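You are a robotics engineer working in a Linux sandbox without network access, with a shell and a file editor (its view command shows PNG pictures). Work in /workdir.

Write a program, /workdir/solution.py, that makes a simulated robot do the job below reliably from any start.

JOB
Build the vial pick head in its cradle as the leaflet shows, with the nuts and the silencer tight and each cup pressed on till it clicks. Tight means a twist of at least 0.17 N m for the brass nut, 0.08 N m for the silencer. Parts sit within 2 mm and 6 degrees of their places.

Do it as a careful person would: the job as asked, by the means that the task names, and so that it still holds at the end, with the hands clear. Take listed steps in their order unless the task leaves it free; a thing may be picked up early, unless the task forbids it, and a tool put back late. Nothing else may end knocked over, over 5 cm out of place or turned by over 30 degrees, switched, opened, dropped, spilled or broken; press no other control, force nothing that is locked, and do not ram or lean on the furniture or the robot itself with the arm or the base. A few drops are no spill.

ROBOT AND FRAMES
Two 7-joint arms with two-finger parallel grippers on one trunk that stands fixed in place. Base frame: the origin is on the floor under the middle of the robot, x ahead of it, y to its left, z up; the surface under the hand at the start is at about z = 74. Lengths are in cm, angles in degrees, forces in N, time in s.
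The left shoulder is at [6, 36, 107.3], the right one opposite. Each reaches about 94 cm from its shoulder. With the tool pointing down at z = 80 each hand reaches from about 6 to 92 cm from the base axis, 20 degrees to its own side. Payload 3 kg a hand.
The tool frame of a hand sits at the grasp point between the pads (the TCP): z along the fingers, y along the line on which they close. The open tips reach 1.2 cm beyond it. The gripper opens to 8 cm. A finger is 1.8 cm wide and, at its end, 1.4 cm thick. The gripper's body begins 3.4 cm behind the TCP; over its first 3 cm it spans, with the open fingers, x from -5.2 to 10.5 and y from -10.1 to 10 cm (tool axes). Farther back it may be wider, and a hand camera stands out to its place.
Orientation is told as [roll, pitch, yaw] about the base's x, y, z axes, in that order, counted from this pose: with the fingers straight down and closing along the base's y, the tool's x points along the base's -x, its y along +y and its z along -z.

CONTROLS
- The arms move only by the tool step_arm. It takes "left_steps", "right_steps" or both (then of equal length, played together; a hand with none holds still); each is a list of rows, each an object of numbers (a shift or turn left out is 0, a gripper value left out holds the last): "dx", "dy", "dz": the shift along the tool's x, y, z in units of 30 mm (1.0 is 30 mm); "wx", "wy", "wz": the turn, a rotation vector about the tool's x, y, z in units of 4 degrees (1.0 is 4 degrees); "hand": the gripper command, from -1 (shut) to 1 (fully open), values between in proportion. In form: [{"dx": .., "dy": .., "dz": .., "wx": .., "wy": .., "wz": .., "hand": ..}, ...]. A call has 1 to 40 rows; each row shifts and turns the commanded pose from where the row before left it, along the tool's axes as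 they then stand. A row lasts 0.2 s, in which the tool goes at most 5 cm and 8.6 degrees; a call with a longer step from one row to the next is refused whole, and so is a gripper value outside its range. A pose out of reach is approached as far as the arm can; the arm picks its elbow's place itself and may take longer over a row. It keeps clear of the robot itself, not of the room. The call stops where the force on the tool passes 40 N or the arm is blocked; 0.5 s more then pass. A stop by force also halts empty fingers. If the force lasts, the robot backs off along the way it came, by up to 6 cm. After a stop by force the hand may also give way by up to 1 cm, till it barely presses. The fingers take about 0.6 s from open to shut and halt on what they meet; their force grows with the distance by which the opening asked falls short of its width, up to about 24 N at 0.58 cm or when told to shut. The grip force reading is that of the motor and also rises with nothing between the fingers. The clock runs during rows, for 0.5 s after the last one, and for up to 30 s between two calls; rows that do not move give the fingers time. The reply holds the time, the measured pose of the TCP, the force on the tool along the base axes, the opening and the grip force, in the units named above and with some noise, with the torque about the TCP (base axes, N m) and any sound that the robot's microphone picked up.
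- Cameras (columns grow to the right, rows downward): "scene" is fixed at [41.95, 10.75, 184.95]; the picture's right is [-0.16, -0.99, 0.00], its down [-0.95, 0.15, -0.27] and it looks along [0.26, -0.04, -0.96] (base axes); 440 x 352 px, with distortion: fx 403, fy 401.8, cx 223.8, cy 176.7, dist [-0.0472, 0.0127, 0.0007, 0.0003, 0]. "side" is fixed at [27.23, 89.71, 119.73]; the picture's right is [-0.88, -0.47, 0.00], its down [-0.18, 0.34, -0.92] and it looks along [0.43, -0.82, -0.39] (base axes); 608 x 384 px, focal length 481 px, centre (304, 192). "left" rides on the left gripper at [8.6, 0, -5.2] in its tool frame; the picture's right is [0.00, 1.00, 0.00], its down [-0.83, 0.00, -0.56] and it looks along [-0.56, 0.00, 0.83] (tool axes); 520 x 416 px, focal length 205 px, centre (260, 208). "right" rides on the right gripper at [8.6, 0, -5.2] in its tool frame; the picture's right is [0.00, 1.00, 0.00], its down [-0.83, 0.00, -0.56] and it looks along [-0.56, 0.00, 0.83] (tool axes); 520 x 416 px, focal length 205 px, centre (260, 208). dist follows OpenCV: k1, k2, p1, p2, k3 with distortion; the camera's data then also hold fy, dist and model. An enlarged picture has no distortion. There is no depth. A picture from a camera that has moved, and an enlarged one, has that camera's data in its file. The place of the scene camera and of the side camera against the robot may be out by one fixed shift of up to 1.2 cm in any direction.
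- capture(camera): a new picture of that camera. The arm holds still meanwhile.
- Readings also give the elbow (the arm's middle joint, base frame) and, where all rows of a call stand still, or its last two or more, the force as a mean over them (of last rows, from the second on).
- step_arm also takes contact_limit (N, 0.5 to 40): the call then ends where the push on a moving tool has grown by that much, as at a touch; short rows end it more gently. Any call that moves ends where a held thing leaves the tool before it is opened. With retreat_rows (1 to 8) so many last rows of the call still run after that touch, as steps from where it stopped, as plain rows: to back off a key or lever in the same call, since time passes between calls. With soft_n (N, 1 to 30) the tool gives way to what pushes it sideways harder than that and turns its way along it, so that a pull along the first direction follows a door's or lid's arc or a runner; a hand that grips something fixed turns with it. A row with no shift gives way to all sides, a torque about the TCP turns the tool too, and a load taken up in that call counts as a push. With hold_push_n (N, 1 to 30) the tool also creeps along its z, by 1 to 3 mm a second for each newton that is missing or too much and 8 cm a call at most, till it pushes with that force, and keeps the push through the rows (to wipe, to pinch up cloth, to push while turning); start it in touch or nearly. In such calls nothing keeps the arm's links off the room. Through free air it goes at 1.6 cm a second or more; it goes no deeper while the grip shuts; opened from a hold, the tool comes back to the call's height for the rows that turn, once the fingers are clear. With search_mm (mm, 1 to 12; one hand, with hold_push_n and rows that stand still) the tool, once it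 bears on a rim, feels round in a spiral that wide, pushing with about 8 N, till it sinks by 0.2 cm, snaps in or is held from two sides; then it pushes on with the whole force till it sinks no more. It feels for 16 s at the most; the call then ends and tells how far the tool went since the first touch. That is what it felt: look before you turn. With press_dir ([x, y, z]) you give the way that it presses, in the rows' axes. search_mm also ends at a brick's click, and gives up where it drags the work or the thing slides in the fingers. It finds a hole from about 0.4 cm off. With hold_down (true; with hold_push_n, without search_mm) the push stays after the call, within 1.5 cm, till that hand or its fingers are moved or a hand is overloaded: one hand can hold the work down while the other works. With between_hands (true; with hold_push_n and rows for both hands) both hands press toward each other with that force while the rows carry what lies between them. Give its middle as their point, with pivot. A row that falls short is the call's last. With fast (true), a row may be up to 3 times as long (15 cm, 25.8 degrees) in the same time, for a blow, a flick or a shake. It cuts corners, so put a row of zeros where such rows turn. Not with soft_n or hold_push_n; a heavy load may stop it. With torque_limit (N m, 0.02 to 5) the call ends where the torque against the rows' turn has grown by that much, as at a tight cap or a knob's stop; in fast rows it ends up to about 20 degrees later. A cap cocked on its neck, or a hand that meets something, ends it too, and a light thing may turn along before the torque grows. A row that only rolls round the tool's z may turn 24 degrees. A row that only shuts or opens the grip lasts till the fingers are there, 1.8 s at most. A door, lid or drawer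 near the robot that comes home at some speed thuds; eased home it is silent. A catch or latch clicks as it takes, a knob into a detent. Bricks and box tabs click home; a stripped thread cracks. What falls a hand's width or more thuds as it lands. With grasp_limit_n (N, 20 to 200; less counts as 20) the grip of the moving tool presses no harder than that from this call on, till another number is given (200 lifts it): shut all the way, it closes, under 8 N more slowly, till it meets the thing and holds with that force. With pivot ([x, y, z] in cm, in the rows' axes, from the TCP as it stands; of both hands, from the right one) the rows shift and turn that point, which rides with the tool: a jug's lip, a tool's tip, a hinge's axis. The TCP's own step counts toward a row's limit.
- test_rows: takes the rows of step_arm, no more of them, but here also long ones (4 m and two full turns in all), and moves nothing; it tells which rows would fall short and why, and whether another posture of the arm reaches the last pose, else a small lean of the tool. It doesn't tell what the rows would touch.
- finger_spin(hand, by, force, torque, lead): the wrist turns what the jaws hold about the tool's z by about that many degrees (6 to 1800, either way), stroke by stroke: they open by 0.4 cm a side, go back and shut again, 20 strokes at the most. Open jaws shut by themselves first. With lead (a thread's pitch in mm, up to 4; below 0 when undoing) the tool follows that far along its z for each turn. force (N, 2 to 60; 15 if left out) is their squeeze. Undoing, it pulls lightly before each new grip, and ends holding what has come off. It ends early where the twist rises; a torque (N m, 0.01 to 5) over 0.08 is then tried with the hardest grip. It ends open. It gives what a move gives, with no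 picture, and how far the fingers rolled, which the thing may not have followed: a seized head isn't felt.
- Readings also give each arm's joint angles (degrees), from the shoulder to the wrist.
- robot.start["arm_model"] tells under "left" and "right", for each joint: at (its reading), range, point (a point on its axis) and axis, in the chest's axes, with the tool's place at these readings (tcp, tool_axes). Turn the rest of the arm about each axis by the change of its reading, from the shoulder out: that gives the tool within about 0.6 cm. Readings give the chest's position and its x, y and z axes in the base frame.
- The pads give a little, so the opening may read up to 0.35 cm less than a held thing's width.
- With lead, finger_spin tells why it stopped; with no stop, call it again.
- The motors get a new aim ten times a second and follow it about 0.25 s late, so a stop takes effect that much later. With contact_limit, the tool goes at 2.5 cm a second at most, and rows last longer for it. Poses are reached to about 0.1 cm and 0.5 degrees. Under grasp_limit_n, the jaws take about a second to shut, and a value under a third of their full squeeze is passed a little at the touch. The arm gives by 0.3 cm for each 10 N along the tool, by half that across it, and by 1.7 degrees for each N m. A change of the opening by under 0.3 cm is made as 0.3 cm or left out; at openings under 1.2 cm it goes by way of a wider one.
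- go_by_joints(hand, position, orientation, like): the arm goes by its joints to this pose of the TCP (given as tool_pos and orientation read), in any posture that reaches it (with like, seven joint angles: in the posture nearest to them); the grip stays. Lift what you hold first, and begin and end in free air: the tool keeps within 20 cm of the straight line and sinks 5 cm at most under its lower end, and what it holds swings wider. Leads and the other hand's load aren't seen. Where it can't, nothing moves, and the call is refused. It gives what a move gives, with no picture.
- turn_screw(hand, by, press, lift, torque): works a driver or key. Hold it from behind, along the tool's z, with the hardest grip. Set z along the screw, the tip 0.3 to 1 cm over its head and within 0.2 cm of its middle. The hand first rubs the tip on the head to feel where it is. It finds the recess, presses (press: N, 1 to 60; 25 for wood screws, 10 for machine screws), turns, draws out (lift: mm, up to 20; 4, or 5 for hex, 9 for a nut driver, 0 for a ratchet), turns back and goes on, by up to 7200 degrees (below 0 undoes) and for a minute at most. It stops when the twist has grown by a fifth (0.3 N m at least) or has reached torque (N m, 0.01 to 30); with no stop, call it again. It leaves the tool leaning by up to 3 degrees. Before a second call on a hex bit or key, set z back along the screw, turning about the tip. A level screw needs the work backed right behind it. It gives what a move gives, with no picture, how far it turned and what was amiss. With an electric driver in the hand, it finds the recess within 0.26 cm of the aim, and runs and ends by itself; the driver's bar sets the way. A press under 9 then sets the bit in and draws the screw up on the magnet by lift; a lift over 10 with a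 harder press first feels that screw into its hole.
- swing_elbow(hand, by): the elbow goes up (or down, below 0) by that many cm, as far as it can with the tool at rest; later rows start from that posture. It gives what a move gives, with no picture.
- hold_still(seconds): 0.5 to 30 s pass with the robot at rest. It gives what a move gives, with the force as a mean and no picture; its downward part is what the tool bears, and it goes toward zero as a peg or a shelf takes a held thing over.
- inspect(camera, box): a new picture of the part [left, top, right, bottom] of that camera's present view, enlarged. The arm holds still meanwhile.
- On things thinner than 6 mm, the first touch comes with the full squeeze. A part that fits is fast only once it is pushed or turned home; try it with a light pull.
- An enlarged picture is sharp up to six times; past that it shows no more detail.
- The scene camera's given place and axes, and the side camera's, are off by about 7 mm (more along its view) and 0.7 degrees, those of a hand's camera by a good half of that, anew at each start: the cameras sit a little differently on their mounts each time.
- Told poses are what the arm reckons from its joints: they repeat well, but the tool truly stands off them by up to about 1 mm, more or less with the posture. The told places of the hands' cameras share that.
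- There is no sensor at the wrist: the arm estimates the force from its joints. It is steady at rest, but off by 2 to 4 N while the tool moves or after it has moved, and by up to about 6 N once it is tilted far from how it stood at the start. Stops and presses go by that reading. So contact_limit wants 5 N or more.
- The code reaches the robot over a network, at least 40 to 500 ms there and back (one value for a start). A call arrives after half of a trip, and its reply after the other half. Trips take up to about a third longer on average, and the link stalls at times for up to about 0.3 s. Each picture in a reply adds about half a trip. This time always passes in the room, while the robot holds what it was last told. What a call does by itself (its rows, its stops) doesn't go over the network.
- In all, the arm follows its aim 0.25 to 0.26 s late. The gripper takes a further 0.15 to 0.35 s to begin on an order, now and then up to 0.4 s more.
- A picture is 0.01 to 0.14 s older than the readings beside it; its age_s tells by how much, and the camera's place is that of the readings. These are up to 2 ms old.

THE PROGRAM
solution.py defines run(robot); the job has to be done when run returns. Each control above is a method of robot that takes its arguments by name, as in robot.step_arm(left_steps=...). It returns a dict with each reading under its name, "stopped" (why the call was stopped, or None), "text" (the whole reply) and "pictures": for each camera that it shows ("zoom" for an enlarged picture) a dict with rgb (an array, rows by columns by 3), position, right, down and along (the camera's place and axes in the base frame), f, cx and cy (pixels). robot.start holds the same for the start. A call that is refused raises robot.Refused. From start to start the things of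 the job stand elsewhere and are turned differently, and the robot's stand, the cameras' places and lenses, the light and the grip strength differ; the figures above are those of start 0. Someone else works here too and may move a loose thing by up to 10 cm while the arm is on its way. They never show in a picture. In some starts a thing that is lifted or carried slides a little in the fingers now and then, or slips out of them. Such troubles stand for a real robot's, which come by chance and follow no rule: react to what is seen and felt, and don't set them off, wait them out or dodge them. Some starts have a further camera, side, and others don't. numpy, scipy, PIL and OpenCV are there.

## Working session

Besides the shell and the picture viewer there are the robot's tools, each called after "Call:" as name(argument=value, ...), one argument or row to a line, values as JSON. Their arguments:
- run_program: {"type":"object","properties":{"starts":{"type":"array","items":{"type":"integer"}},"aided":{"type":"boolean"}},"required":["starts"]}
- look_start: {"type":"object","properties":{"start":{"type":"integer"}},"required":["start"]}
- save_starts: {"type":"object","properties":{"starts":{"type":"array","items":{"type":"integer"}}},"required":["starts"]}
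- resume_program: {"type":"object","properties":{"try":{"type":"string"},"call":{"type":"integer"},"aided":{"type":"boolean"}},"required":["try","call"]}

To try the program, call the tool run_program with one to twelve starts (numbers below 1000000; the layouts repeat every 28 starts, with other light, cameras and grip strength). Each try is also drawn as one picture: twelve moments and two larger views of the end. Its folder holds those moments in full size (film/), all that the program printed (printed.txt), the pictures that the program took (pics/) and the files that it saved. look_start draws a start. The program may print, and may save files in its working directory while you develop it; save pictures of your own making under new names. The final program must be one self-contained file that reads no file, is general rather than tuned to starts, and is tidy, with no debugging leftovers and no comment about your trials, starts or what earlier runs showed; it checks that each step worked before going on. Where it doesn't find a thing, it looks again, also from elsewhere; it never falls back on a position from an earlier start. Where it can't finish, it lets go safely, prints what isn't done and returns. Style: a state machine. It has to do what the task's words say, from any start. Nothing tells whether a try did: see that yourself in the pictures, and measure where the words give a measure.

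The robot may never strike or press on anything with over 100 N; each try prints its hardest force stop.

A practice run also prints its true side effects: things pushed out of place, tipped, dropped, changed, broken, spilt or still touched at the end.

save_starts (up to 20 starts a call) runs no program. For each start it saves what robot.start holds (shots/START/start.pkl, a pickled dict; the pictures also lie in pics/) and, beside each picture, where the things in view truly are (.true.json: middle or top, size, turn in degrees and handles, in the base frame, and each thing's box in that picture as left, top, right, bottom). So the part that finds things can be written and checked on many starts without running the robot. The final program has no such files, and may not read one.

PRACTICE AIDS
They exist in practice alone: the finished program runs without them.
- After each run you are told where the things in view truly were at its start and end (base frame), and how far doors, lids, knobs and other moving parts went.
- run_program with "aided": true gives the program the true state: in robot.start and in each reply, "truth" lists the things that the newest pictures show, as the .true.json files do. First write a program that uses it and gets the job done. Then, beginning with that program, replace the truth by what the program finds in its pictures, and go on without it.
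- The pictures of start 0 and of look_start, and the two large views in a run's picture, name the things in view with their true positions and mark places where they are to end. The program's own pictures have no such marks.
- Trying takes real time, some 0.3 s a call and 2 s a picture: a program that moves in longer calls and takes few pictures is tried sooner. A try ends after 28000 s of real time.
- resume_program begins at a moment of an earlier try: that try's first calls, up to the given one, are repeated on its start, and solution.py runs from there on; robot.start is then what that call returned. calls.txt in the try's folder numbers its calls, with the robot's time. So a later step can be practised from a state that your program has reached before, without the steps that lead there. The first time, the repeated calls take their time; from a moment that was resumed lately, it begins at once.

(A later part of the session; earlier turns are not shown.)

```bash
cd /workdir; sed -n 420,470p dev/src/20_vision.py; cat dev/src/30_hand.py dev/src/40_bench.py
```

```text
def fit_lying_stem(view, ground, reach):
    """Fits a stem that lies next to a place. Its sides are faint, so it is placed by its black seal."""
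    guess = resting(STEM, ground, tilted(STEM.fallen[0], 0))
    plan = Plan(view, guess.point(SEAL_HEIGHT)[2], ground - reach - 6, ground + reach + 6, 0.06)
    likeness, seal, toward = plan.best_stem()
    print('like', round(likeness, 2), seal, toward, getattr(plan, 'dbg', 0))
    if likeness < 1.0:
        return guess, 0.0
    axes = [tilted(STEM.fallen[0], toward + off) for off in range(-12, 13, 2)]
    stem = max((Part(STEM, seal - SEAL_HEIGHT * axis, axis) for axis in axes), key=Edges(view, STEM).support)
    part, share = fit_part(stem, [view], (0.06, 0.06, 0.03), np.array([1.5, 0.5]))
    return part, share + 0.3


def fit_resting(guess, view, reach):
    """Fits a part that rests on something; one that lies may also be turned a little."""
    if abs(guess.axis[2]) > 0.9:
        return fit_part(guess, [view], (1, 1, 0.03), reach=reach)
    if guess.shape is STEM:
        return fit_lying_stem(view, guess.ground, reach)
    part, share = fit_part(guess, [view], (1, 1, 0.05), np.array([10.0, 1.5]), reach)
    return part, share - 0.35 * (part.shape is SILENCER and not shows_hexagon(part, view))


def recognise(view, shapes, ground, reach):
    """The part of one of these shapes that rests next to a place, and how well it fits."""
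    fits = [fit_resting(resting(shape, ground), view, reach) for shape in shapes]
    if max(share for _, share in fits) < SURE_FIT:
        poses = [pose for shape in shapes for pose in fallen_poses(shape, ground)[:1 if shape is STEM else None]]
        fits += [(part, share - 0.05) for part, share in (fit_resting(pose, view, reach) for pose in poses)]
    return max(fits, key=lambda fit: fit[1])


def coloured_patches(view, z):
    """The yellow and the blue patches that would have a part's size at height z, as (tint, pixel)."""
    image, clear = view.balanced(), view.clear_of_hand()
    image = cv2.GaussianBlur(image.astype(np.float32), (0, 0), 0.8)
    light = image.mean(2) + 0.12
    found = []
    for tint, limit in ((YELLOW, 0.34), (BLUE, 0.5)):
        mask = (image @ tint / light > limit) & (clear > 0)
        labels = ndimage.label(ndimage.binary_fill_holes(mask))[0]
        for label, box in enumerate(ndimage.find_objects(labels), 1):
            patch = labels[box] == label
            pixel = np.array(ndimage.center_of_mass(patch))[::-1] + [box[1].start + 0.5, box[0].start + 0.5]
            place = view.on_level(pixel, z)
            area = patch.sum() / view.scale(place) ** 2 * (unit(place - view.pos) @ view.axes[:, 2])
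            if 1.3 < area < 12 and level_gap(place, view.pos) < 60:
                found.append((tint, pixel))
    return found

# ---------------------------------------------------------------- the arms

def finger_boxes(width):
    """The room that the fingers take, as (low, high) corners in the tool's frame."""
    steps = ((0.9, 0.0, 1.45, -0.6, 1.15), (1.05, 0.5, 2.1, -1.5, -0.6), (1.05, 0.9, 2.7, -3.4, -1.5))
    return [((-x, min(side * (width / 2 + a), side * (width / 2 + b)), z0),
             (x, max(side * (width / 2 + a), side * (width / 2 + b)), z1))
            for x, a, b, z0, z1 in steps for side in (-1, 1)]


HOVER, LEEWAY = 4.5, 1.2  # how far from a part the hand stops to look, and how much wider than it the jaws open
PALM_BOX = ((-2.5, -10, -4.5), (2.5, 10, -3.3))
BODY_BOXES = [((-2.2, -10.3, -6.0), (2.2, 10.3, -3.4)), ((-3.0, -10.3, -15.0), (3.0, 10.3, -6.0)),
              ((-5.2, -1.8, -8.3), (-2.2, 1.8, -4.6)), ((7.7, -1.5, -8.3), (11.1, 1.5, -4.9)),
              ((2.2, -0.6, -10.5), (8.0, 0.6, -6.6)), ((-4.4, -4.4, -24.0), (4.4, 4.4, -10.5))]


def body_depth(axes):
    """How far the gripper's body reaches below the tool's middle."""
    return -min((corners(low, high) @ axes[2]).min() for low, high in BODY_BOXES)


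def tip_depth(axes):
    """How far the fingertips reach below the tool's middle."""
    return np.abs(axes[2]) @ (0.9, 2.5, 1.2)


def release_pitch(held):
    """For a part held so: the tool's pitch for setting it down, its tilt at rest and how far it has to rock there."""
    if abs(held.axis[1]) > 0.7:
        return 0.0, 90, 0.0
    lean = np.degrees(np.arctan2(held.axis[0], -held.axis[2]))
    for tilt, slack, height in ((0, held.shape.steady, -held.foot @ held.axis), (90, 25, 1.6), (-90, 25, 1.6)):
        camera_down = 35 + np.degrees(np.arcsin((height - 2.0) / 11.5))
        pitch = np.clip(wrapped(lean - tilt), -camera_down, STEEPEST_PITCH)
        if (rock := abs(wrapped(lean - tilt) - pitch)) <= slack:
            return pitch, abs(tilt), rock
    return wrapped(lean - 180), 180, 0.0


class Hand:
    """One arm with its gripper and its camera."""

    def __init__(self, robot, name, readings):
        self.robot, self.name, self.readings = robot, name, readings
        self.side = 1 if name == 'left' else -1
        shoulder = np.array(robot.start['arm_model'][name]['point'][0])
        self.shoulder = np.array(readings['chest position']) + shoulder @ np.array(readings['chest axes'])
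        self.mount = np.zeros(6)
        self.manifold = None
        self.held, self.span, self.taken_at = None, 0.0, None
        self.sounds = ''

    @property
    def pos(self):
        return np.array(self.readings[self.name + '_tool_pos'], float)

    @property
    def axes(self):
        angles = self.readings[self.name + '_orientation']
        return Rotation.from_euler('xyz', angles, degrees=True).as_matrix() @ TOOL_DOWN

    @property
    def width(self):
        return float(self.readings[self.name + '_gripper_width'])

    @property
    def carried(self):
        """The held part in the base frame."""
        return self.held.moved(self.axes, self.pos)

    def wrist(self, pos, axes):
        """Where the wrist is when the arm stretches toward this pose."""
        back = pos - WRIST_BACK * axes[:, 2]
        inward = self.shoulder - back
        return back + WRIST_ASIDE * unit(inward - (inward @ axes[:, 2]) * axes[:, 2])

    def spare_reach(self, pos, axes=TOOL_DOWN):
        return WRIST_REACH - np.linalg.norm(self.wrist(pos, axes) - self.shoulder)

    def within_reach(self, pos, axes=TOOL_DOWN, spare=3.0):
        """That place, drawn toward the shoulder as far as is needed to reach it with ease."""
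        pos = np.array(pos, float)
        for _ in range(3):
            pos += unit(at_height(self.shoulder - pos, 0)) * max(0.0, spare - self.spare_reach(pos, axes))
        return pos

    def unwrap(self, yaw, pos):
        """That yaw as the last joint reaches it at this place."""
        middle = heading(pos - self.shoulder) - 45 * self.side
        return middle + wrapped(yaw - middle)

    def spare_turn(self, yaw, pos):
        return 164 - abs(self.unwrap(yaw, pos) - heading(pos - self.shoulder) + 45 * self.side)

    def call(self, control, **arguments):
        try:
            reply = getattr(self.robot, control)(**arguments)
        except self.robot.Refused as refusal:
            raise Trouble(f'{control} was refused: {refusal}') from refusal
        self.readings.update(reply)
        self.sounds += str(reply.get('heard', ''))
        return reply

    def play(self, rows, **options):
        for first in range(0, len(rows), 40):
            reply = self.call('step_arm', **{self.name + '_steps': rows[first:first + 40]}, **options)
            if reply['stopped']:
                break
        return reply

    def rows(self, poses, pace):
        """Rows along straight lines through the poses, easing in and out at each."""
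        rows, pos, axes = [], self.pos, self.axes
        for end_pos, end_axes in poses:
            (yaw0, lean0), (yaw1, lean1) = yaw_and_lean(axes), yaw_and_lean(end_axes)
            yaw0, yaw1, start = self.unwrap(yaw0, pos), self.unwrap(yaw1, end_pos), pos
            upright = max(np.linalg.norm(lean0), np.linalg.norm(lean1)) < 2
            need = max(np.linalg.norm(end_pos - pos) / pace,
                       (abs(yaw1 - yaw0) + np.linalg.norm(lean1 - lean0)) / (8.0 if upright else 7.0))
            speeds = np.ones(max(1, int(np.ceil(need))))
            if need > 1:
                speeds = np.concatenate([[0.5], speeds, [0.3]])
            for share in np.cumsum(speeds) / speeds.sum():
                next_pos = start + share * (end_pos - start)
                next_axes = tool_axes(yaw0 + share * (yaw1 - yaw0), lean0 + share * (lean1 - lean0))
                spin = Rotation.from_matrix(axes.T @ next_axes).as_rotvec(degrees=True)
                step = np.concatenate([axes.T @ (next_pos - pos) / 3, spin / 4])
                rows.append(dict(zip(('dx', 'dy', 'dz', 'wx', 'wy', 'wz'), step.tolist())))
                pos, axes = next_pos, next_axes
            rows.append({'dz': 0.0})
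        return rows[:-1]

    def go(self, *poses, width=None, pace=None):
        """Moves through free air, and checks that the tool got there."""
        rows = self.rows(poses, pace or (2.5 if self.held else 4.0))
        if width is not None:
            rows[0]['hand'] = width / 4 - 1
        for _ in range(2):
            stopped = self.play(rows)['stopped']
            if stopped:
                raise Trouble(f'the {self.name} arm was stopped: {stopped}')
            twist = Rotation.from_matrix(self.axes.T @ poses[-1][1]).magnitude()
            if np.linalg.norm(self.pos - poses[-1][0]) < 0.6 and np.degrees(twist) < 2.5:
                return
            rows = self.rows(poses[-1:], 2.0)
        raise Trouble(f'the {self.name} arm fell short of its aim')

    def travel(self, pos, axes, over, width=None):
        """Goes to a pose by rising, crossing no lower than `over`, and sinking."""
        poses = []
        if self.pos[2] < over - 0.3:
            poses.append((self.within_reach(at_height(self.pos, over), self.axes, 0.0), self.axes))
        if pos[2] < over - 0.3:
            poses.append((self.within_reach(at_height(pos, over), axes, 0.0), axes))
        self.go(*poses, (pos, axes), width=width)

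    def align(self, pos, axes, point=(0.0, 0.0, 0.0), slack=0.06):
        """Corrects the pose till a point of the tool's frame is over its place."""
        aim = pos + axes @ point
        for _ in range(4):
            miss = aim - self.pos - self.axes @ point
            twisted = np.degrees(Rotation.from_matrix(self.axes.T @ axes).magnitude()) > 0.4
            if np.hypot(miss[0], miss[1]) < slack and abs(miss[2]) < 0.15 and not twisted:
                break
            end = axes if twisted else self.axes
            if self.play(self.rows([(aim - end @ point, end)], 1.0))['stopped']:
                raise Trouble(f'the {self.name} hand met something while lining up')

    def feel(self, *places, force=8.0, pace=0.5):
        """Moves through these places till the tool meets that force; tells whether it did."""
        rows = self.rows([(place, self.axes) for place in places], pace)
        return bool(self.play(rows, contact_limit=force)['stopped'])

    def feel_for_hole(self):
        """Presses the held part down and feels round for its way in."""
        self.play([{'dz': 0.0}] * 2, hold_push_n=10, search_mm=4, press_dir=(-self.axes[2]).tolist())

    def grip(self, width, gently=False):
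        for _ in range(3):
            if not self.play([{'hand': width / 4 - 1}], grasp_limit_n=20 if gently else 200)['stopped']:
                break

    def wring(self, angle):
        """Turns what stands between the open fingers slowly on by that angle, or till they slip on it."""
        self.play([{'wz': -angle / 16}] * 4)
        self.grip(0.0)
        self.play([{'wz': angle / 48}] * 12 + [{'wz': 0.0}])

    def lift(self, height):
        """Lifts what has just been gripped, and checks that it came along."""
        if self.play(self.rows([(self.pos + height * UP, self.axes)], 0.8))['stopped']:
            self.settle()
        if not self.holds(self.held.shape):
            raise Trouble(f'the {self.held.shape.name} did not come up with the {self.name} hand')

    def holds(self, shape):
        squeezed = self.readings[self.name + '_grip_force'] > 1.2
        return squeezed and -0.25 < self.span - self.width < (0.9 if shape.soft else 0.45)

    def let_go(self):
        self.held = None
        self.grip(self.span + LEEWAY)
        self.go((self.within_reach(self.pos - 3.5 * self.axes[:, 2], self.axes, 0.0), self.axes), pace=1.5)

    def settle(self):
        self.call('hold_still', seconds=0.5)

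    def look(self, points=None):
        """A picture, enlarged to these points if any are given."""
        if points is None:
            picture = self.robot.capture(camera=self.name)['pictures'][self.name]
        else:
            pos, axes = camera_pose(self.pos, self.axes, self.mount)
            local = (np.asarray(points) - pos) @ axes
            pixels = CAMERA_SIZE / 2 + CAMERA_F * local[:, :2] / np.maximum(local[:, 2:], 1.0)
            low, high = np.clip(pixels.min(0), 0, CAMERA_SIZE), np.clip(pixels.max(0), 0, CAMERA_SIZE)
            size = CAMERA_SIZE * max(((high - low) / CAMERA_SIZE).max(), 0.17)
            low = np.clip((low + high - size) / 2, 0, CAMERA_SIZE - size)
            box = [int(round(v)) for v in (*low, *(low + size))]
            picture = self.robot.inspect(camera=self.name, box=box)['pictures']['zoom']
        return View(picture, self.pos, self.mount, self.width, self.held and self.carried)

    def look_at(self, part, margin):
        return self.look(around(part.skin(), margin))

    def load_size(self, axes):
        """How far the fingers and their load reach below and around the tool's middle as it turns to these axes."""
        if self.held is None:
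            return 1.5, 4.0
        if self.held.shape is PLATE:
            return 2.0, PLATE_SIZE[0] / 2
        return max(1.5, -(self.held.skin() @ np.column_stack([self.axes[2], axes[2]])).min()), 4.0

    def room(self, pos, axes, width, obstacles, bench):
        """How far the hand stays from the obstacles, and its body from the bench, in this pose and on the way in."""
        low, high = np.array(finger_boxes(width) + BODY_BOXES).transpose(1, 0, 2)
        low[:, 2] -= 2.0
        middle, half = (low + high) / 2, (high - low) / 2
        local = (obstacles - pos) @ axes
        near = local[(np.abs(local - [3, 0, -12]) < [10, 12, 15]).all(1)]
        outside = np.abs(near[:, None] - middle) - half
        gaps = np.linalg.norm(np.maximum(outside, 0), axis=2) + np.minimum(outside.max(2), 0)
        wrist = self.wrist(pos, axes)
        return min(gaps.min(initial=2.0), np.linalg.norm(obstacles - wrist, axis=1).min(initial=99) - 6.5,
                   pos[2] - body_depth(axes) - bench, wrist[2] - 6.5 - bench)

# ---------------------------------------------------------------- the manifold and the cameras

# Views of the manifold: station, height, way back toward the shoulder, turn of the last joint, outward lean.
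CALIBRATION_VIEWS = ((3, 20, 2, 0, 0), (3, 11.5, 1, 60, 0), (3, 11.5, 1, 0, 0), (3, 10, 0, 0, 25),
                     (3, 11.5, 5, -10, -15), (-2, 11.5, 4, -40, 0), (8, 10, 3, -70, 0), (3, 11.5, 1, -110, 0))


def manifold_holes(plan):
    """The bar through the manifold's holes, turned toward its port, and the holes by station; or None."""
    spots = plan.dark_spots(0.5, 0.2)
    body = cv2.blur(plan.grey, (int(2.0 / plan.step),) * 2)
    spots = spots[sample(body, plan.cell(spots) + 0.5) < 0.6]
    bar, met = row_of_spots(spots, STEM_HOLES + (PORT,), 0.35)
    return (bar, met) if len(met) == len(STEM_HOLES) + 1 else None


def manifold_skin(manifold):
    """Points on the manifold with its studs, its air fitting and the blocks of its cradle."""
    blocks = (((-10.5, -2.3, -2.6), (15.1, 2.3, 0)), ((-11.7, -3.4, -4.3), (-7.0, 3.4, -1.1)),
              ((11.6, -3.4, -4.3), (16.3, 3.4, -1.1)), ((6.7, 2.3, -2.2), (8.3, 4.6, -0.5)),
              *(((s - 0.3, -0.3, 0), (s + 0.3, 0.3, STUD_TOP)) for s in STUDS))
    return np.vstack([block_points(manifold.top, manifold.along, np.array(low), np.array(high))
                      for low, high in blocks])


def spot_manifold(hand):
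    """The manifold's rough place from where the hand is, or None."""
    found = manifold_holes(Plan(hand.look(), BENCH_GUESS + MANIFOLD_HEIGHT, hand.pos - 28, hand.pos + 28, 0.12))
    return found and found[0]


def adjust_mount(sightings, guess):
    """The camera's mounting error and the manifold's place that explain all sightings, and what is left over."""
    def misfit(q):
        bar, misses = Bar(q[6:9], bearing(q[9])), []
        for view, holes in sightings:
            view.remount(q[:6])
            misses += [(view.project(bar.point(station)) - pixel) / view.scale(bar.point(station))
                       for station, pixel in holes.items()]
        return np.concatenate(misses)

    start = np.concatenate([np.zeros(6), guess.top, [heading(guess.along)]])
    q = least_squares(lambda q: np.append(misfit(q), q[:6] * 0.03), start, loss='soft_l1', f_scale=0.03).x
    return q[:6], Bar(q[6:9], bearing(q[9])), float(np.percentile(np.abs(misfit(q)), 90))


def calibrate_camera(hand, guess):
    """Finds how the hand's camera sits, and where the manifold is by this arm's reckoning."""
    sightings = []
    for station, height, back, twist, lean in CALIBRATION_VIEWS:
        aim = guess.point(station, up=height)
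        outward = unit(at_height(aim - hand.shoulder, 0))
        axes = tool_axes(heading(outward) + twist * hand.side, lean * np.cross(outward, UP))
        hand.go((hand.within_reach(aim - back * outward, axes, 1.5), axes))
        hand.settle()
        area = around([guess.point(STEM_HOLES[-1]), guess.point(PORT)], (3, 3, 0))
        view = hand.look(area)
        found = manifold_holes(Plan(view, guess.top[2], area.min(0) - 2, area.max(0) + 2, 0.08))
        if found:
            holes = {station: fit_hole(view, spot, 0.49) for station, spot in found[1].items()}
            sightings.append((view, {s: view.project(hole) for s, hole in holes.items() if hole is not None}))
    if len(sightings) < 6:
        raise Trouble(f'the {hand.name} camera saw too little of the manifold')
    mount, manifold, error = adjust_mount(sightings, guess)
    if error > 0.06:
        raise Trouble(f'the {hand.name} camera could not be calibrated')
    hand.mount, hand.manifold = mount, manifold


# ---------------------------------------------------------------- the other things on the bench

def wide_plan(view, z, farthest, step):
    return Plan(view, z, (45, view.pos[1] - 35), (farthest, view.pos[1] + 35), step)


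def spot_rack(view, bench):
    """The white rack's place in a picture, or None."""
    rack, match = wide_plan(view, bench + RACK_SIZE[2], 92, 0.25).pale_rectangle(RACK_SIZE)
    return Bar(rack.top, rack.along * np.sign(-rack.along[1])) if match > 0.58 else None


def redness(rgb):
    return (rgb[..., 0] - rgb[..., 1:].max(-1)) / (rgb.mean(-1) + 0.12)


def spot_plate(view, z):
    """The red plate's rough place, its top being at height z, or None."""
    plan = wide_plan(view, z, 115, 0.15)
    mask = cv2.morphologyEx((redness(plan.rgb) > 0.45).astype(np.uint8), cv2.MORPH_CLOSE, plan.disc(1.0)) > 0
    return next((Plate(bar.top, bar.along) for bar in plan.bars(mask, (19, 23.5), (2.8, 6.5))), None)


def fit_plate(guess, view, loose, lean, reach=0.9):
    """The plate's pose from its edges and holes, and the share of them that was found."""
    seen, share = fit_part(Part(PLATE, guess.top, guess.along), [view], loose, np.array(lean), reach)
    return Plate(seen.foot, seen.axis), share


def spot_leaflet(view, bench, near):
    """Points on the leaflet's face, from the line along which it stands on the bench; none if it is not seen."""
    plan = Plan(view, bench, near - (0, 35, 0), near + (38, 35, 0), 0.25)
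    cream = cv2.GaussianBlur(plan.rgb @ YELLOW + 0.15 * (plan.grey - 1), (0, 0), 1.0)
    paper = ((cream > 0.04) & (plan.grey > 0.85) & (redness(plan.rgb) < 0.2) & plan.valid).astype(np.uint8)
    paper = cv2.morphologyEx(cv2.morphologyEx(paper, cv2.MORPH_CLOSE, plan.disc(2.0)), cv2.MORPH_OPEN, plan.disc(4.0))
    rows, first = np.arange(len(paper)), paper.argmax(1)
    foot = plan.point(np.column_stack([first, rows])[(first > 0) & plan.valid[rows, first - 3]])
    best = []
    for along in (bearing(angle) for angle in range(55, 126)):
        across = foot @ np.cross(UP, along)
        on_line = np.abs(across - across[:, None]) < 0.4
        if len(foot) and on_line.sum(1).max() > len(best):
            best, line = foot[on_line[on_line.sum(1).argmax()]], along
    if len(best) * plan.step < 10:
        return np.empty((0, 3))
    rise = UP + np.tan(np.radians(LEAFLET_LEAN)) * np.cross(line, UP)
    length = max(level_gap(best[0], best[-1]), LEAFLET_WIDTH)
    return np.array([(best[0] + best[-1]) / 2 + s * line + h * rise for h in np.arange(0, LEAFLET_HEIGHT, 0.8)
                     for s in np.arange(-length / 2 - 1, length / 2 + 1.5, 0.8)])
```

```bash
cd /workdir; cat dev/src/50_cell.py
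```

```text
# ---------------------------------------------------------------- handling

@dataclass(frozen=True)
class Place:
    """Where a part belongs: its station on the manifold, and its foot's height as it enters and when it is home."""
    shape: Shape
    station: float
    mouth: float
    home: float

    def part(self, manifold):
        foot = manifold.point(self.station, up=self.home)
        if self.shape is PLATE:
            return Plate(foot + PLATE_SIZE[2] * UP, manifold.along)
        return Part(self.shape, foot, UP, max(0.0, -self.home))


@dataclass
class Grasp:
    """A pose of a hand at a part, and how awkward it is."""
    cost: float
    hand: Hand
    part: object
    pos: np.ndarray
    axes: np.ndarray

    @property
    def span(self):
        return self.part.span(self.axes[:, 1])


def grasp_point(part, axes):
    """Where the tool holds a part, high enough to keep the fingertips off what the part rests on."""
    if part.upright:
        point = part.point(part.shape.grip_height)
    elif part.tilt > 160:
        point = part.middle - 0.75 * at_height(axes[:, 2], 0)
    elif abs(part.axis @ axes[:, 1]) > 0.7:
        point = part.middle
    else:
        point = part.point(max(part.shape.grip_height, 1.6))
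    return at_height(point, max(point[2], part.ground[2] + tip_depth(axes) + 0.12))


class Cell:
    """What is known of the bench, and the moves of the two hands over it."""

    def __init__(self, robot):
        readings = dict(robot.start)
        self.left, self.right = Hand(robot, 'left', readings), Hand(robot, 'right', readings)
        self.bench = BENCH_GUESS
        self.leaflet = np.empty((0, 3))
        self.rack = None
        self.loose, self.filled, self.doubtful = [], [], []
        self.aim, self.failed_aims = ('', UP, TOOL_DOWN), []

    def other(self, hand):
        return self.right if hand is self.left else self.left

    def fitter_of(self, shape):
        return self.right if shape is SILENCER else self.left

    def supports(self):
        """The rack and the cradle's base, on which a part may land as on the bench, each as (top, size)."""
        manifold = self.left.manifold
        base = Bar(manifold.point(CRADLE_MIDDLE, up=CRADLE_TOP), manifold.along)
        return [(bar, size) for bar, size in ((self.rack, RACK_SIZE), (base, CRADLE_SIZE)) if bar]

    def assembly(self):
        """Points on the manifold and on what has been fitted to it."""
        manifold = self.left.manifold
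        return np.vstack([manifold_skin(manifold), *(place.part(manifold).skin() for place in self.filled)])

    def obstacles(self, without=None):
        """Points on everything that stands on the bench but the leaflet."""
        return np.vstack([self.assembly(), *(bar.skin(size) for bar, size in self.supports()),
                          *(part.skin() for part in self.loose if part is not without)])

    def lose_track(self, part, message):
        """Forgets a part and notes that its place needs another look."""
        self.loose.remove(part)
        self.doubtful.append(part.foot)
        raise Trouble(message)

    # ---- getting about

    def park(self, hand):
        home = hand.shoulder + (34, 4 * hand.side, -6)
        if np.linalg.norm(hand.pos - home) > 2:
            over = max(hand.pos[2], self.bench + 14)
            hand.travel(home, tool_axes(-25 * hand.side), over)

    def travel(self, hand, pos, axes, width=None):
        """Takes a hand to a pose, over whatever stands on the way, once the other one is out of it."""
        self.park(self.other(hand))
        self.aim, over = (hand.name, pos, axes), self.bench + 16
        if self.left.manifold is not None:
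            points = self.obstacles()
            gaps = gaps_to_path(points, hand.pos, pos)
            hang, span = hand.load_size(axes)
            body = max(body_depth(hand.axes), body_depth(axes))
            over = 1.5 + max(points[gaps < span + 2, 2].max(initial=self.bench + 1) + hang,
                             points[gaps < 16, 2].max(initial=self.bench) + body)
        hand.travel(pos, axes, over, width)

    def mishaps(self, hand, pos, axes):
        """How often a step has lately failed with the hand in about this pose."""
        return sum(name == hand.name and level_gap(pos, there) < 4.5 and np.trace(axes.T @ then) > 2.85
                   for name, there, then in self.failed_aims)

    def overlook(self, hand, place, height=24.0):
        """A wide picture with that place of the bench in its middle, below the fingers."""
        axes = tool_axes(0.0, (0, -12, 0))
        pos = hand.within_reach(at_height(place, self.bench + height) - (0.55 * height - 2, 0, 0), axes)
        self.travel(hand, pos, axes, 8.0)
        return hand.look()

    # ---- finding loose parts

    def ground_at(self, view, pixel):
        """The place on which a part rests whose middle is seen at this pixel."""
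        for bar, size in self.supports():
            if bar.covers(place := view.on_level(pixel, bar.top[2] + 1.0), size):
                return place - UP
        return view.on_level(pixel, self.bench + 1.0) - UP

    def take_stock(self, hand, view, centre, radius):
        """Brings the list of nuts, spacers and cups around a place up to date with a wide picture."""
        screens = np.vstack([self.leaflet, self.assembly()])
        patches = [(tint, self.ground_at(view, pixel)) for tint, pixel in coloured_patches(view, self.bench + 1.0)]
        patches = [(tint, ground) for tint, ground in patches
                   if level_gap(ground, centre) < radius and not view.screened(ground + UP, screens)]
        for part in [part for part in self.loose if part.shape.tint]:
            others = [(tint, ground) for tint, ground in patches
                      if tint != part.shape.tint or level_gap(ground, part.middle) > 0.8]
            if len(others) == len(patches) and level_gap(part.foot, centre) < radius - 1 and view.sees(part.middle):
                self.loose.remove(part)
            patches = others
        for tint, ground in patches:
            shapes = [shape for shape in (NUT, SPACER, CUP) if shape.tint == tint]
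            self.note(*recognise(hand.look(around([ground + UP], 2.2)), shapes, ground, 0.9), GOOD_FIT)

    def seek(self, hand, view, shapes, centre):
        """Looks for a stem or the silencer outside the rack's holes, wherever the picture shows something unknown."""
        screens = np.vstack([self.leaflet, self.assembly(), *(part.skin() for part in self.loose)])
        spots = Plan(view, self.bench + 1.0, centre - 22, centre + 22, 0.12).busy_spots()
        grounds = [self.ground_at(view, view.project(spot)) for spot in spots if not view.screened(spot, screens)]
        for ground in grounds[:8]:
            if self.note(*recognise(hand.look(around([ground + UP], 4.2)), shapes, ground, 2.2), 0.6):
                break

    def note(self, part, share, least):
        """Lists a part if it fits well enough and is not known yet; tells whether it did."""
        print('note', part.shape.name, part.middle, round(part.tilt), round(heading(part.axis)), round(share, 2))
        new = share > least and all(level_gap(part.ground, known.ground) > 1.0 for known in self.loose)
        if new:
            self.loose.append(part)
        return new

    def read_rack(self, hand, rack):
        """Lists the stems and the silencer that stand in the rack."""
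        self.rack, self.loose = rack, [part for part in self.loose if not part.sunk]
        for half in (RACK_STATIONS[:3], RACK_STATIONS[3:]):
            view = hand.look(around([rack.point(s, up=up) for s in half for up in (0, 4)], 1.8))
            for station in half:
                fits = [fit_resting(Part(shape, rack.point(station, up=-shape.spigot), UP, shape.spigot), view, 0.5)
                        for shape in (STEM, SILENCER)]
                self.loose += [part for part, share in fits if share > GOOD_FIT][:1]

    # ---- picking up

    def best_grasp(self, hand, part, options, opening=None):
        """Of poses given as (cost, place, axes), the one that is cheapest with its reach and its room, or None."""
        rated = [Grasp(cost + 2 * max(0.0, 1.2 - spare) + 1.5 * self.mishaps(hand, pos, axes), hand, part, pos, axes)
                 for cost, pos, axes in options
                 if (spare := hand.spare_reach(pos, axes)) > 0.15 and hand.spare_turn(yaw_and_lean(axes)[0], pos) > 6]
        floor, obstacles = part.ground[2], np.vstack([self.obstacles(part), self.leaflet])
        obstacles, best = obstacles[obstacles[:, 2] > floor + 0.15], None
        for grasp in sorted(rated, key=lambda grasp: grasp.cost):
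            if best and grasp.cost >= best.cost:
                break
            room = hand.room(grasp.pos, grasp.axes, grasp.span + LEEWAY if opening is None else opening, obstacles, floor)
            grasp.cost += 8 * max(0.0, 1.0 - room)
            if room > 0.25 and (best is None or grasp.cost < best.cost):
                best = grasp
        return best

    def plan_grasp(self, hand, part, may_lean=True):
        """The grasp of a part with the most room and the least lean, or None."""
        if not part.upright:
            return self.plan_righting(hand, part) if may_lean else None
        if part.sunk:
            liked = hand.unwrap(heading(self.rack.along) + 40, part.foot)
        else:
            liked = heading(hand.manifold.along) + 30 if hand is self.left else heading(part.foot - hand.shoulder)
        options = []
        for yaw in range(0, 360, 10):
            for pitch in range(-30, STEEPEST_PITCH, 5) if may_lean else (0,):
                for roll in (0, -7, 7, -14, 14) if pitch > 30 else (0,):
                    axes = pitched_axes(yaw, pitch, roll)
                    cost = abs(hand.unwrap(yaw, part.foot) - liked) / 150 + abs(pitch) / 25 + abs(roll) / 4
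                    options.append((cost, grasp_point(part, axes), axes))
        return self.best_grasp(hand, part, options)

    def plan_righting(self, hand, part):
        """The grasp of a fallen part from which the hand can turn it the most toward upright, or None."""
        options = []
        for yaw in range(0, 360, 15) if part.tilt > 160 else heading(part.axis) + np.arange(0, 360, 90):
            for pitch in range(STEEPEST_PITCH, -31, -4):
                axes = pitched_axes(yaw, pitch)
                pos = grasp_point(part, axes)
                _, tilt, rock = release_pitch(part.seen_from(axes, pos))
                options.append((tilt / 10 + rock / 15 + abs(pitch) / 50 + abs(part.axis @ axes[:, 1]), pos, axes))
        return self.best_grasp(hand, part, options)

    def pick(self, grasp):
        """Measures a part from close by and takes it."""
        hand, part, name, back = grasp.hand, grasp.part, grasp.part.shape.name, -grasp.axes[:, 2]
        self.travel(hand, grasp.pos + HOVER * back, grasp.axes, grasp.span + LEEWAY)
        hand.settle()
        seen, share = fit_resting(part, hand.look_at(part, 1.0), 0.8)
        print('pick', name, round(seen.tilt), round(share, 2))
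        if share < GOOD_FIT:
            self.lose_track(part, f'a {name} is not where it was seen')
        part.foot, part.axis = seen.foot, seen.axis
        point = grasp_point(part, hand.axes)
        if hand.feel(point + (HOVER - 1) * back, point, force=9):
            self.lose_track(part, f'the {hand.name} hand met something on its way down to a {name}')
        self.take_hold(grasp)
        held = replace(part, sunk=0.0).seen_from(hand.axes, hand.pos)
        axis = unit(held.axis * ((0, 1, 0) if abs(held.axis[1]) > 0.7 else (1, 0, 1)))
        hand.held = Part(part.shape, held.middle * (1, 0, 1) - axis * part.shape.height / 2, axis)
        hand.lift(part.sunk + 0.8)

    def take_hold(self, grasp):
        """Shuts the fingers on a part, gently if it is soft."""
        hand, part = grasp.hand, grasp.part
        hand.span, hand.taken_at = grasp.span, (hand.pos, hand.axes)
        hand.grip(0.0, gently=part.shape.soft)
        if not hand.holds(part.shape):
            self.lose_track(part, f'the {hand.name} hand missed a {part.shape.name}')
        self.loose.remove(part)

    def check_hold(self, hand, view):
        """Measures how the part lies in the fingers; tells whether it was seen."""
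        if hand.held.shape.soft:
            hand.held.pinch = (0.0, max(0.0, 1 - (hand.width + 0.04) / hand.span), 0.0)
        seen, share = fit_part(hand.carried, [view], hand.axes * (0.04, 0.03, 0.1))
        if share < SURE_FIT:
            slid = fit_part(hand.carried, [view], hand.axes * (0.1, 0.03, 0.4), 4.0, 0.8, hand.axes[:, 0])
            seen, share = slid if slid[1] > share + 0.1 else (seen, share)
        print('hold', hand.axes.T @ (seen.foot - hand.carried.foot), round(seen.tilt, 1), round(share, 2))
        if share > GOOD_FIT:
            hand.held = seen.seen_from(hand.axes, hand.pos)
        return share > GOOD_FIT

    # ---- putting down

    def release_pose(self, hand, spot, yaw):
        """The pose of the tool in which the held part comes to rest on a spot, upright if the hand can turn so far."""
        axes = pitched_axes(yaw, release_pitch(hand.held)[0])
        offset = hand.held.moved(axes, np.zeros(3)).ground
        return spot - at_height(offset, min(offset[2], -tip_depth(axes))), axes

    def is_free(self, hand, spot, pos, axes, obstacles):
        return (gaps_to_path(obstacles, spot, spot).min() > (2.0 if hand.held.shape.height < 3 else 3.0)
                and hand.room(pos, axes, hand.span + LEEWAY, obstacles, -np.inf) > 0.7)

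    def free_drops(self, hand, clearance):
        """Free spots of the bench for the held part, each with a yaw of the tool; roomy and near ones first."""
        obstacles, manifold = self.obstacles(), hand.manifold
        front = np.sign(np.cross(UP, manifold.along) @ (hand.shoulder - manifold.top))
        spots = [at_height(manifold.point(station, front * across), self.bench)
                 for station in np.arange(-20, 40, 1.5) for across in np.arange(9, 20, 1.5)]
        options = [(level_gap(spot, manifold.point(4, front * 13)) + 5 * max(0.0, clearance - gap), spot)
                   for spot in spots if (gap := gaps_to_path(obstacles, spot, spot).min()) > 3.1]
        for _, spot in sorted(options, key=lambda option: option[0]):
            for yaw in yaw_and_lean(hand.axes)[0] + np.array(sorted(range(-160, 181, 20), key=abs)):
                pos, axes = self.release_pose(hand, spot, yaw)
                if (hand.spare_reach(pos, axes) > 2.5 and hand.spare_turn(yaw, pos) > 6
                        and not self.mishaps(hand, pos, axes) and self.is_free(hand, spot, pos, axes, obstacles)):
                    yield spot, yaw

    def plan_drop(self, hand):
        """A free spot and a yaw, if possible such that the held part can then be fitted or turned further up."""
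        shape, tilt = hand.held.shape, release_pitch(hand.held)[1]
        drops = self.free_drops(hand, 8.0 if tilt else 3.8)
        if tilt == 0:
            drops = (drop for drop in drops if self.fitter_of(shape).spare_reach(drop[0] + UP) > 2.5)
        drops = list(islice(drops, 100 if tilt else 1))
        if not drops:
            raise Trouble('there is no free spot on the bench')
        for spot, yaw in drops if tilt else ():
            lying = heading(self.release_pose(hand, spot, yaw)[1] @ hand.held.axis)
            part = resting(shape, spot, tilted(min(shape.fallen, key=lambda t: abs(t - tilt)), lying))
            grasps = (self.plan_righting(taker, part) for taker in (self.left, self.right))
            if any(grasp and grasp.cost < tilt / 10 - 1 for grasp in grasps):
                return spot, yaw
        return drops[0]

    def put_down(self, hand):
        """Sets the held part on the bench, as near to upright as the hand can turn it."""
        if hand.held.shape is PLATE:
            return self.put_back(hand)
        spot, yaw = self.plan_drop(hand)
        self.travel(hand, *self.release_pose(hand, spot + 2.6 * UP, yaw))
        self.take_stock(hand, hand.look(), spot, 6.5)
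        if not self.is_free(hand, spot, *self.release_pose(hand, spot, yaw), self.obstacles()):
            raise Trouble('the spot for putting down is taken')
        self.check_hold(hand, hand.look_at(hand.carried, 0.8))
        self.set_down(hand, *self.release_pose(hand, spot, yaw))
        if release_pitch(hand.held)[1] == 0:
            self.loose.append(resting(hand.held.shape, at_height(hand.carried.foot, self.bench)))
        else:
            self.doubtful.append(spot)
        hand.let_go()

    def put_back(self, hand):
        """Sets the held part down where it was taken."""
        pos, axes = hand.taken_at
        self.travel(hand, hand.within_reach(pos + 2.6 * UP, axes, 0.0), axes)
        self.set_down(hand, pos, axes)
        self.doubtful.append(pos)
        hand.let_go()

    def set_down(self, hand, pos, axes):
        hand.go((pos + 0.7 * UP, axes))
        hand.feel(pos - 0.4 * UP, force=6, pace=0.3)
        if hand.pos[2] > pos[2] + 0.5:
            raise Trouble(f'the {hand.held.shape.name} did not come down on the bench')

    # ---- dragging what cannot be taken where it is

    def plan_nudge(self, part):
        """The short way that takes a part the farthest from everything else, but not toward the bench's edge."""
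        obstacles = np.vstack([self.obstacles(part), self.leaflet])
        obstacles = obstacles[(obstacles[:, 2] > part.ground[2] + 0.15) & (obstacles[:, 2] < self.bench + 6)]

        def gap(shift):
            ends = part.foot + shift, part.point(part.shape.height) + shift
            return min(gaps_to_path(obstacles, *ends).min(), (part.middle + shift)[0] - BENCH_EDGE)

        return max((3.6 * bearing(angle) for angle in range(0, 360, 15)), key=lambda way: gap(way / 2) + gap(way))

    def plan_touch(self, hand, part, tops, shift):
        """The pose in which the shut fingers best press on one of these points and then make this shift, or None."""
        obstacles, options = np.vstack([self.obstacles(part), self.leaflet]), []
        for top, yaw, pitch in product(tops, range(0, 360, 15), range(-45, 46, 5)):
            axes = pitched_axes(yaw, pitch)
            pos = top - axes @ (-0.8 * np.clip(pitch / 10, -1, 1), 0, 1.1)
            if min(hand.spare_reach(pos + way, axes) for way in (-0.4 * UP, shift)) > 0.5 and all(
                    hand.room(pos + share * shift, axes, 0.0, obstacles, self.bench) > 0.6 for share in (0.5, 1)):
                cost = level_gap(top, tops[0]) / 4 + abs(pitch) / 30 + abs(hand.unwrap(yaw, pos)) / 250
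                options.append((cost + 0.5 * abs(axes[:, 1] @ np.cross(UP, unit(shift))), pos, axes))
        return self.best_grasp(hand, part, options, 0.0)

    def drag(self, part, tops, shift):
        """Draws a part along with the tips of the shut fingers pressed on one of these points of its top."""
        touch = self.plan_touch(self.left, part, tops, shift) or self.plan_touch(self.right, part, tops, shift)
        if touch is None:
            self.lose_track(part, f'the {part.shape.name} cannot be reached')
        hand = touch.hand
        self.travel(hand, touch.pos + 2.0 * UP, touch.axes, 0.0)
        if not hand.feel(touch.pos - 0.8 * UP, force=7, pace=0.3) or hand.pos[2] > touch.pos[2] + 0.6:
            self.lose_track(part, f'the fingers did not come down on the {part.shape.name}')
        start = hand.pos - 0.15 * UP
        hand.play(hand.rows([(start, hand.axes), (start + shift, hand.axes)], 0.8))
        self.loose.remove(part)
        self.doubtful.append(part.foot + shift)
        hand.go((hand.pos + 3 * UP, hand.axes))

    # ---- the keeper plate

    def plan_plate_grasp(self, plate, shift=0.0):
        """The upright grasp of the plate by its middle, or None."""
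        hand, pos = self.left, plate.top + shift + 0.35 * UP
        options = [(1.0 - way * plate.along @ hand.manifold.along, pos, tool_axes(heading(way * plate.along)))
                   for way in (1, -1)]
        return self.best_grasp(hand, plate, options) if hand.spare_reach(pos) > 0.8 else None

    def plan_plate_shift(self, plate):
        """The shortest free way over the bench to where the plate can be taken."""
        obstacles = np.vstack([self.obstacles(plate), self.leaflet])
        obstacles = obstacles[obstacles[:, 2] < self.bench + 2]

        def gap(shift):
            ends = (plate.point(station) + shift for station in (-9, 9))
            return gaps_to_path(obstacles, *ends).min() - 2.2

        least, inward = min(1.0, gap(0) - 0.05), heading(self.left.shoulder - plate.top)
        for length in np.arange(2.0, 25.0):
            for angle in sorted(range(-80, 81, 10), key=abs):
                shift = length * bearing(inward + angle)
                if (self.left.spare_reach(plate.top + shift) > 2.0 and gap(shift) > 1.2
                        and all(gap(share * shift) > least for share in np.linspace(0.1, 0.9, 9))
                        and self.plan_plate_grasp(plate, shift)):
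                    return shift
        raise Trouble('there is no free way to draw the plate nearer')

    def pick_plate(self, grasp):
        hand, plate = grasp.hand, grasp.part
        self.travel(hand, hand.within_reach(grasp.pos + HOVER * UP, grasp.axes, 0.3), grasp.axes, grasp.span + LEEWAY)
        hand.settle()
        seen, share = fit_plate(plate, hand.look(plate.skin(PLATE_SIZE * (0.7, 1.4, 1))), (1, 1, 0.05), (3.0, 0.05))
        if share < 0.5:
            self.lose_track(plate, 'the keeper plate is not where it was seen')
        plate.top, plate.along = seen.top, seen.along * np.sign(-seen.along @ grasp.axes[:, 0])
        pos, axes = at_height(plate.top, grasp.pos[2]), tool_axes(heading(plate.along))
        hand.go((pos + 2.5 * UP, axes))
        if hand.feel(pos, force=9):
            self.lose_track(plate, 'the left hand met something on its way down to the keeper plate')
        self.take_hold(grasp)
        along = hand.axes.T @ -at_height(hand.axes[:, 0], 0)
        hand.held = Plate(plate.seen_from(hand.axes, hand.pos).top * (1, 0, 1), along)
        hand.lift(1.0)
```

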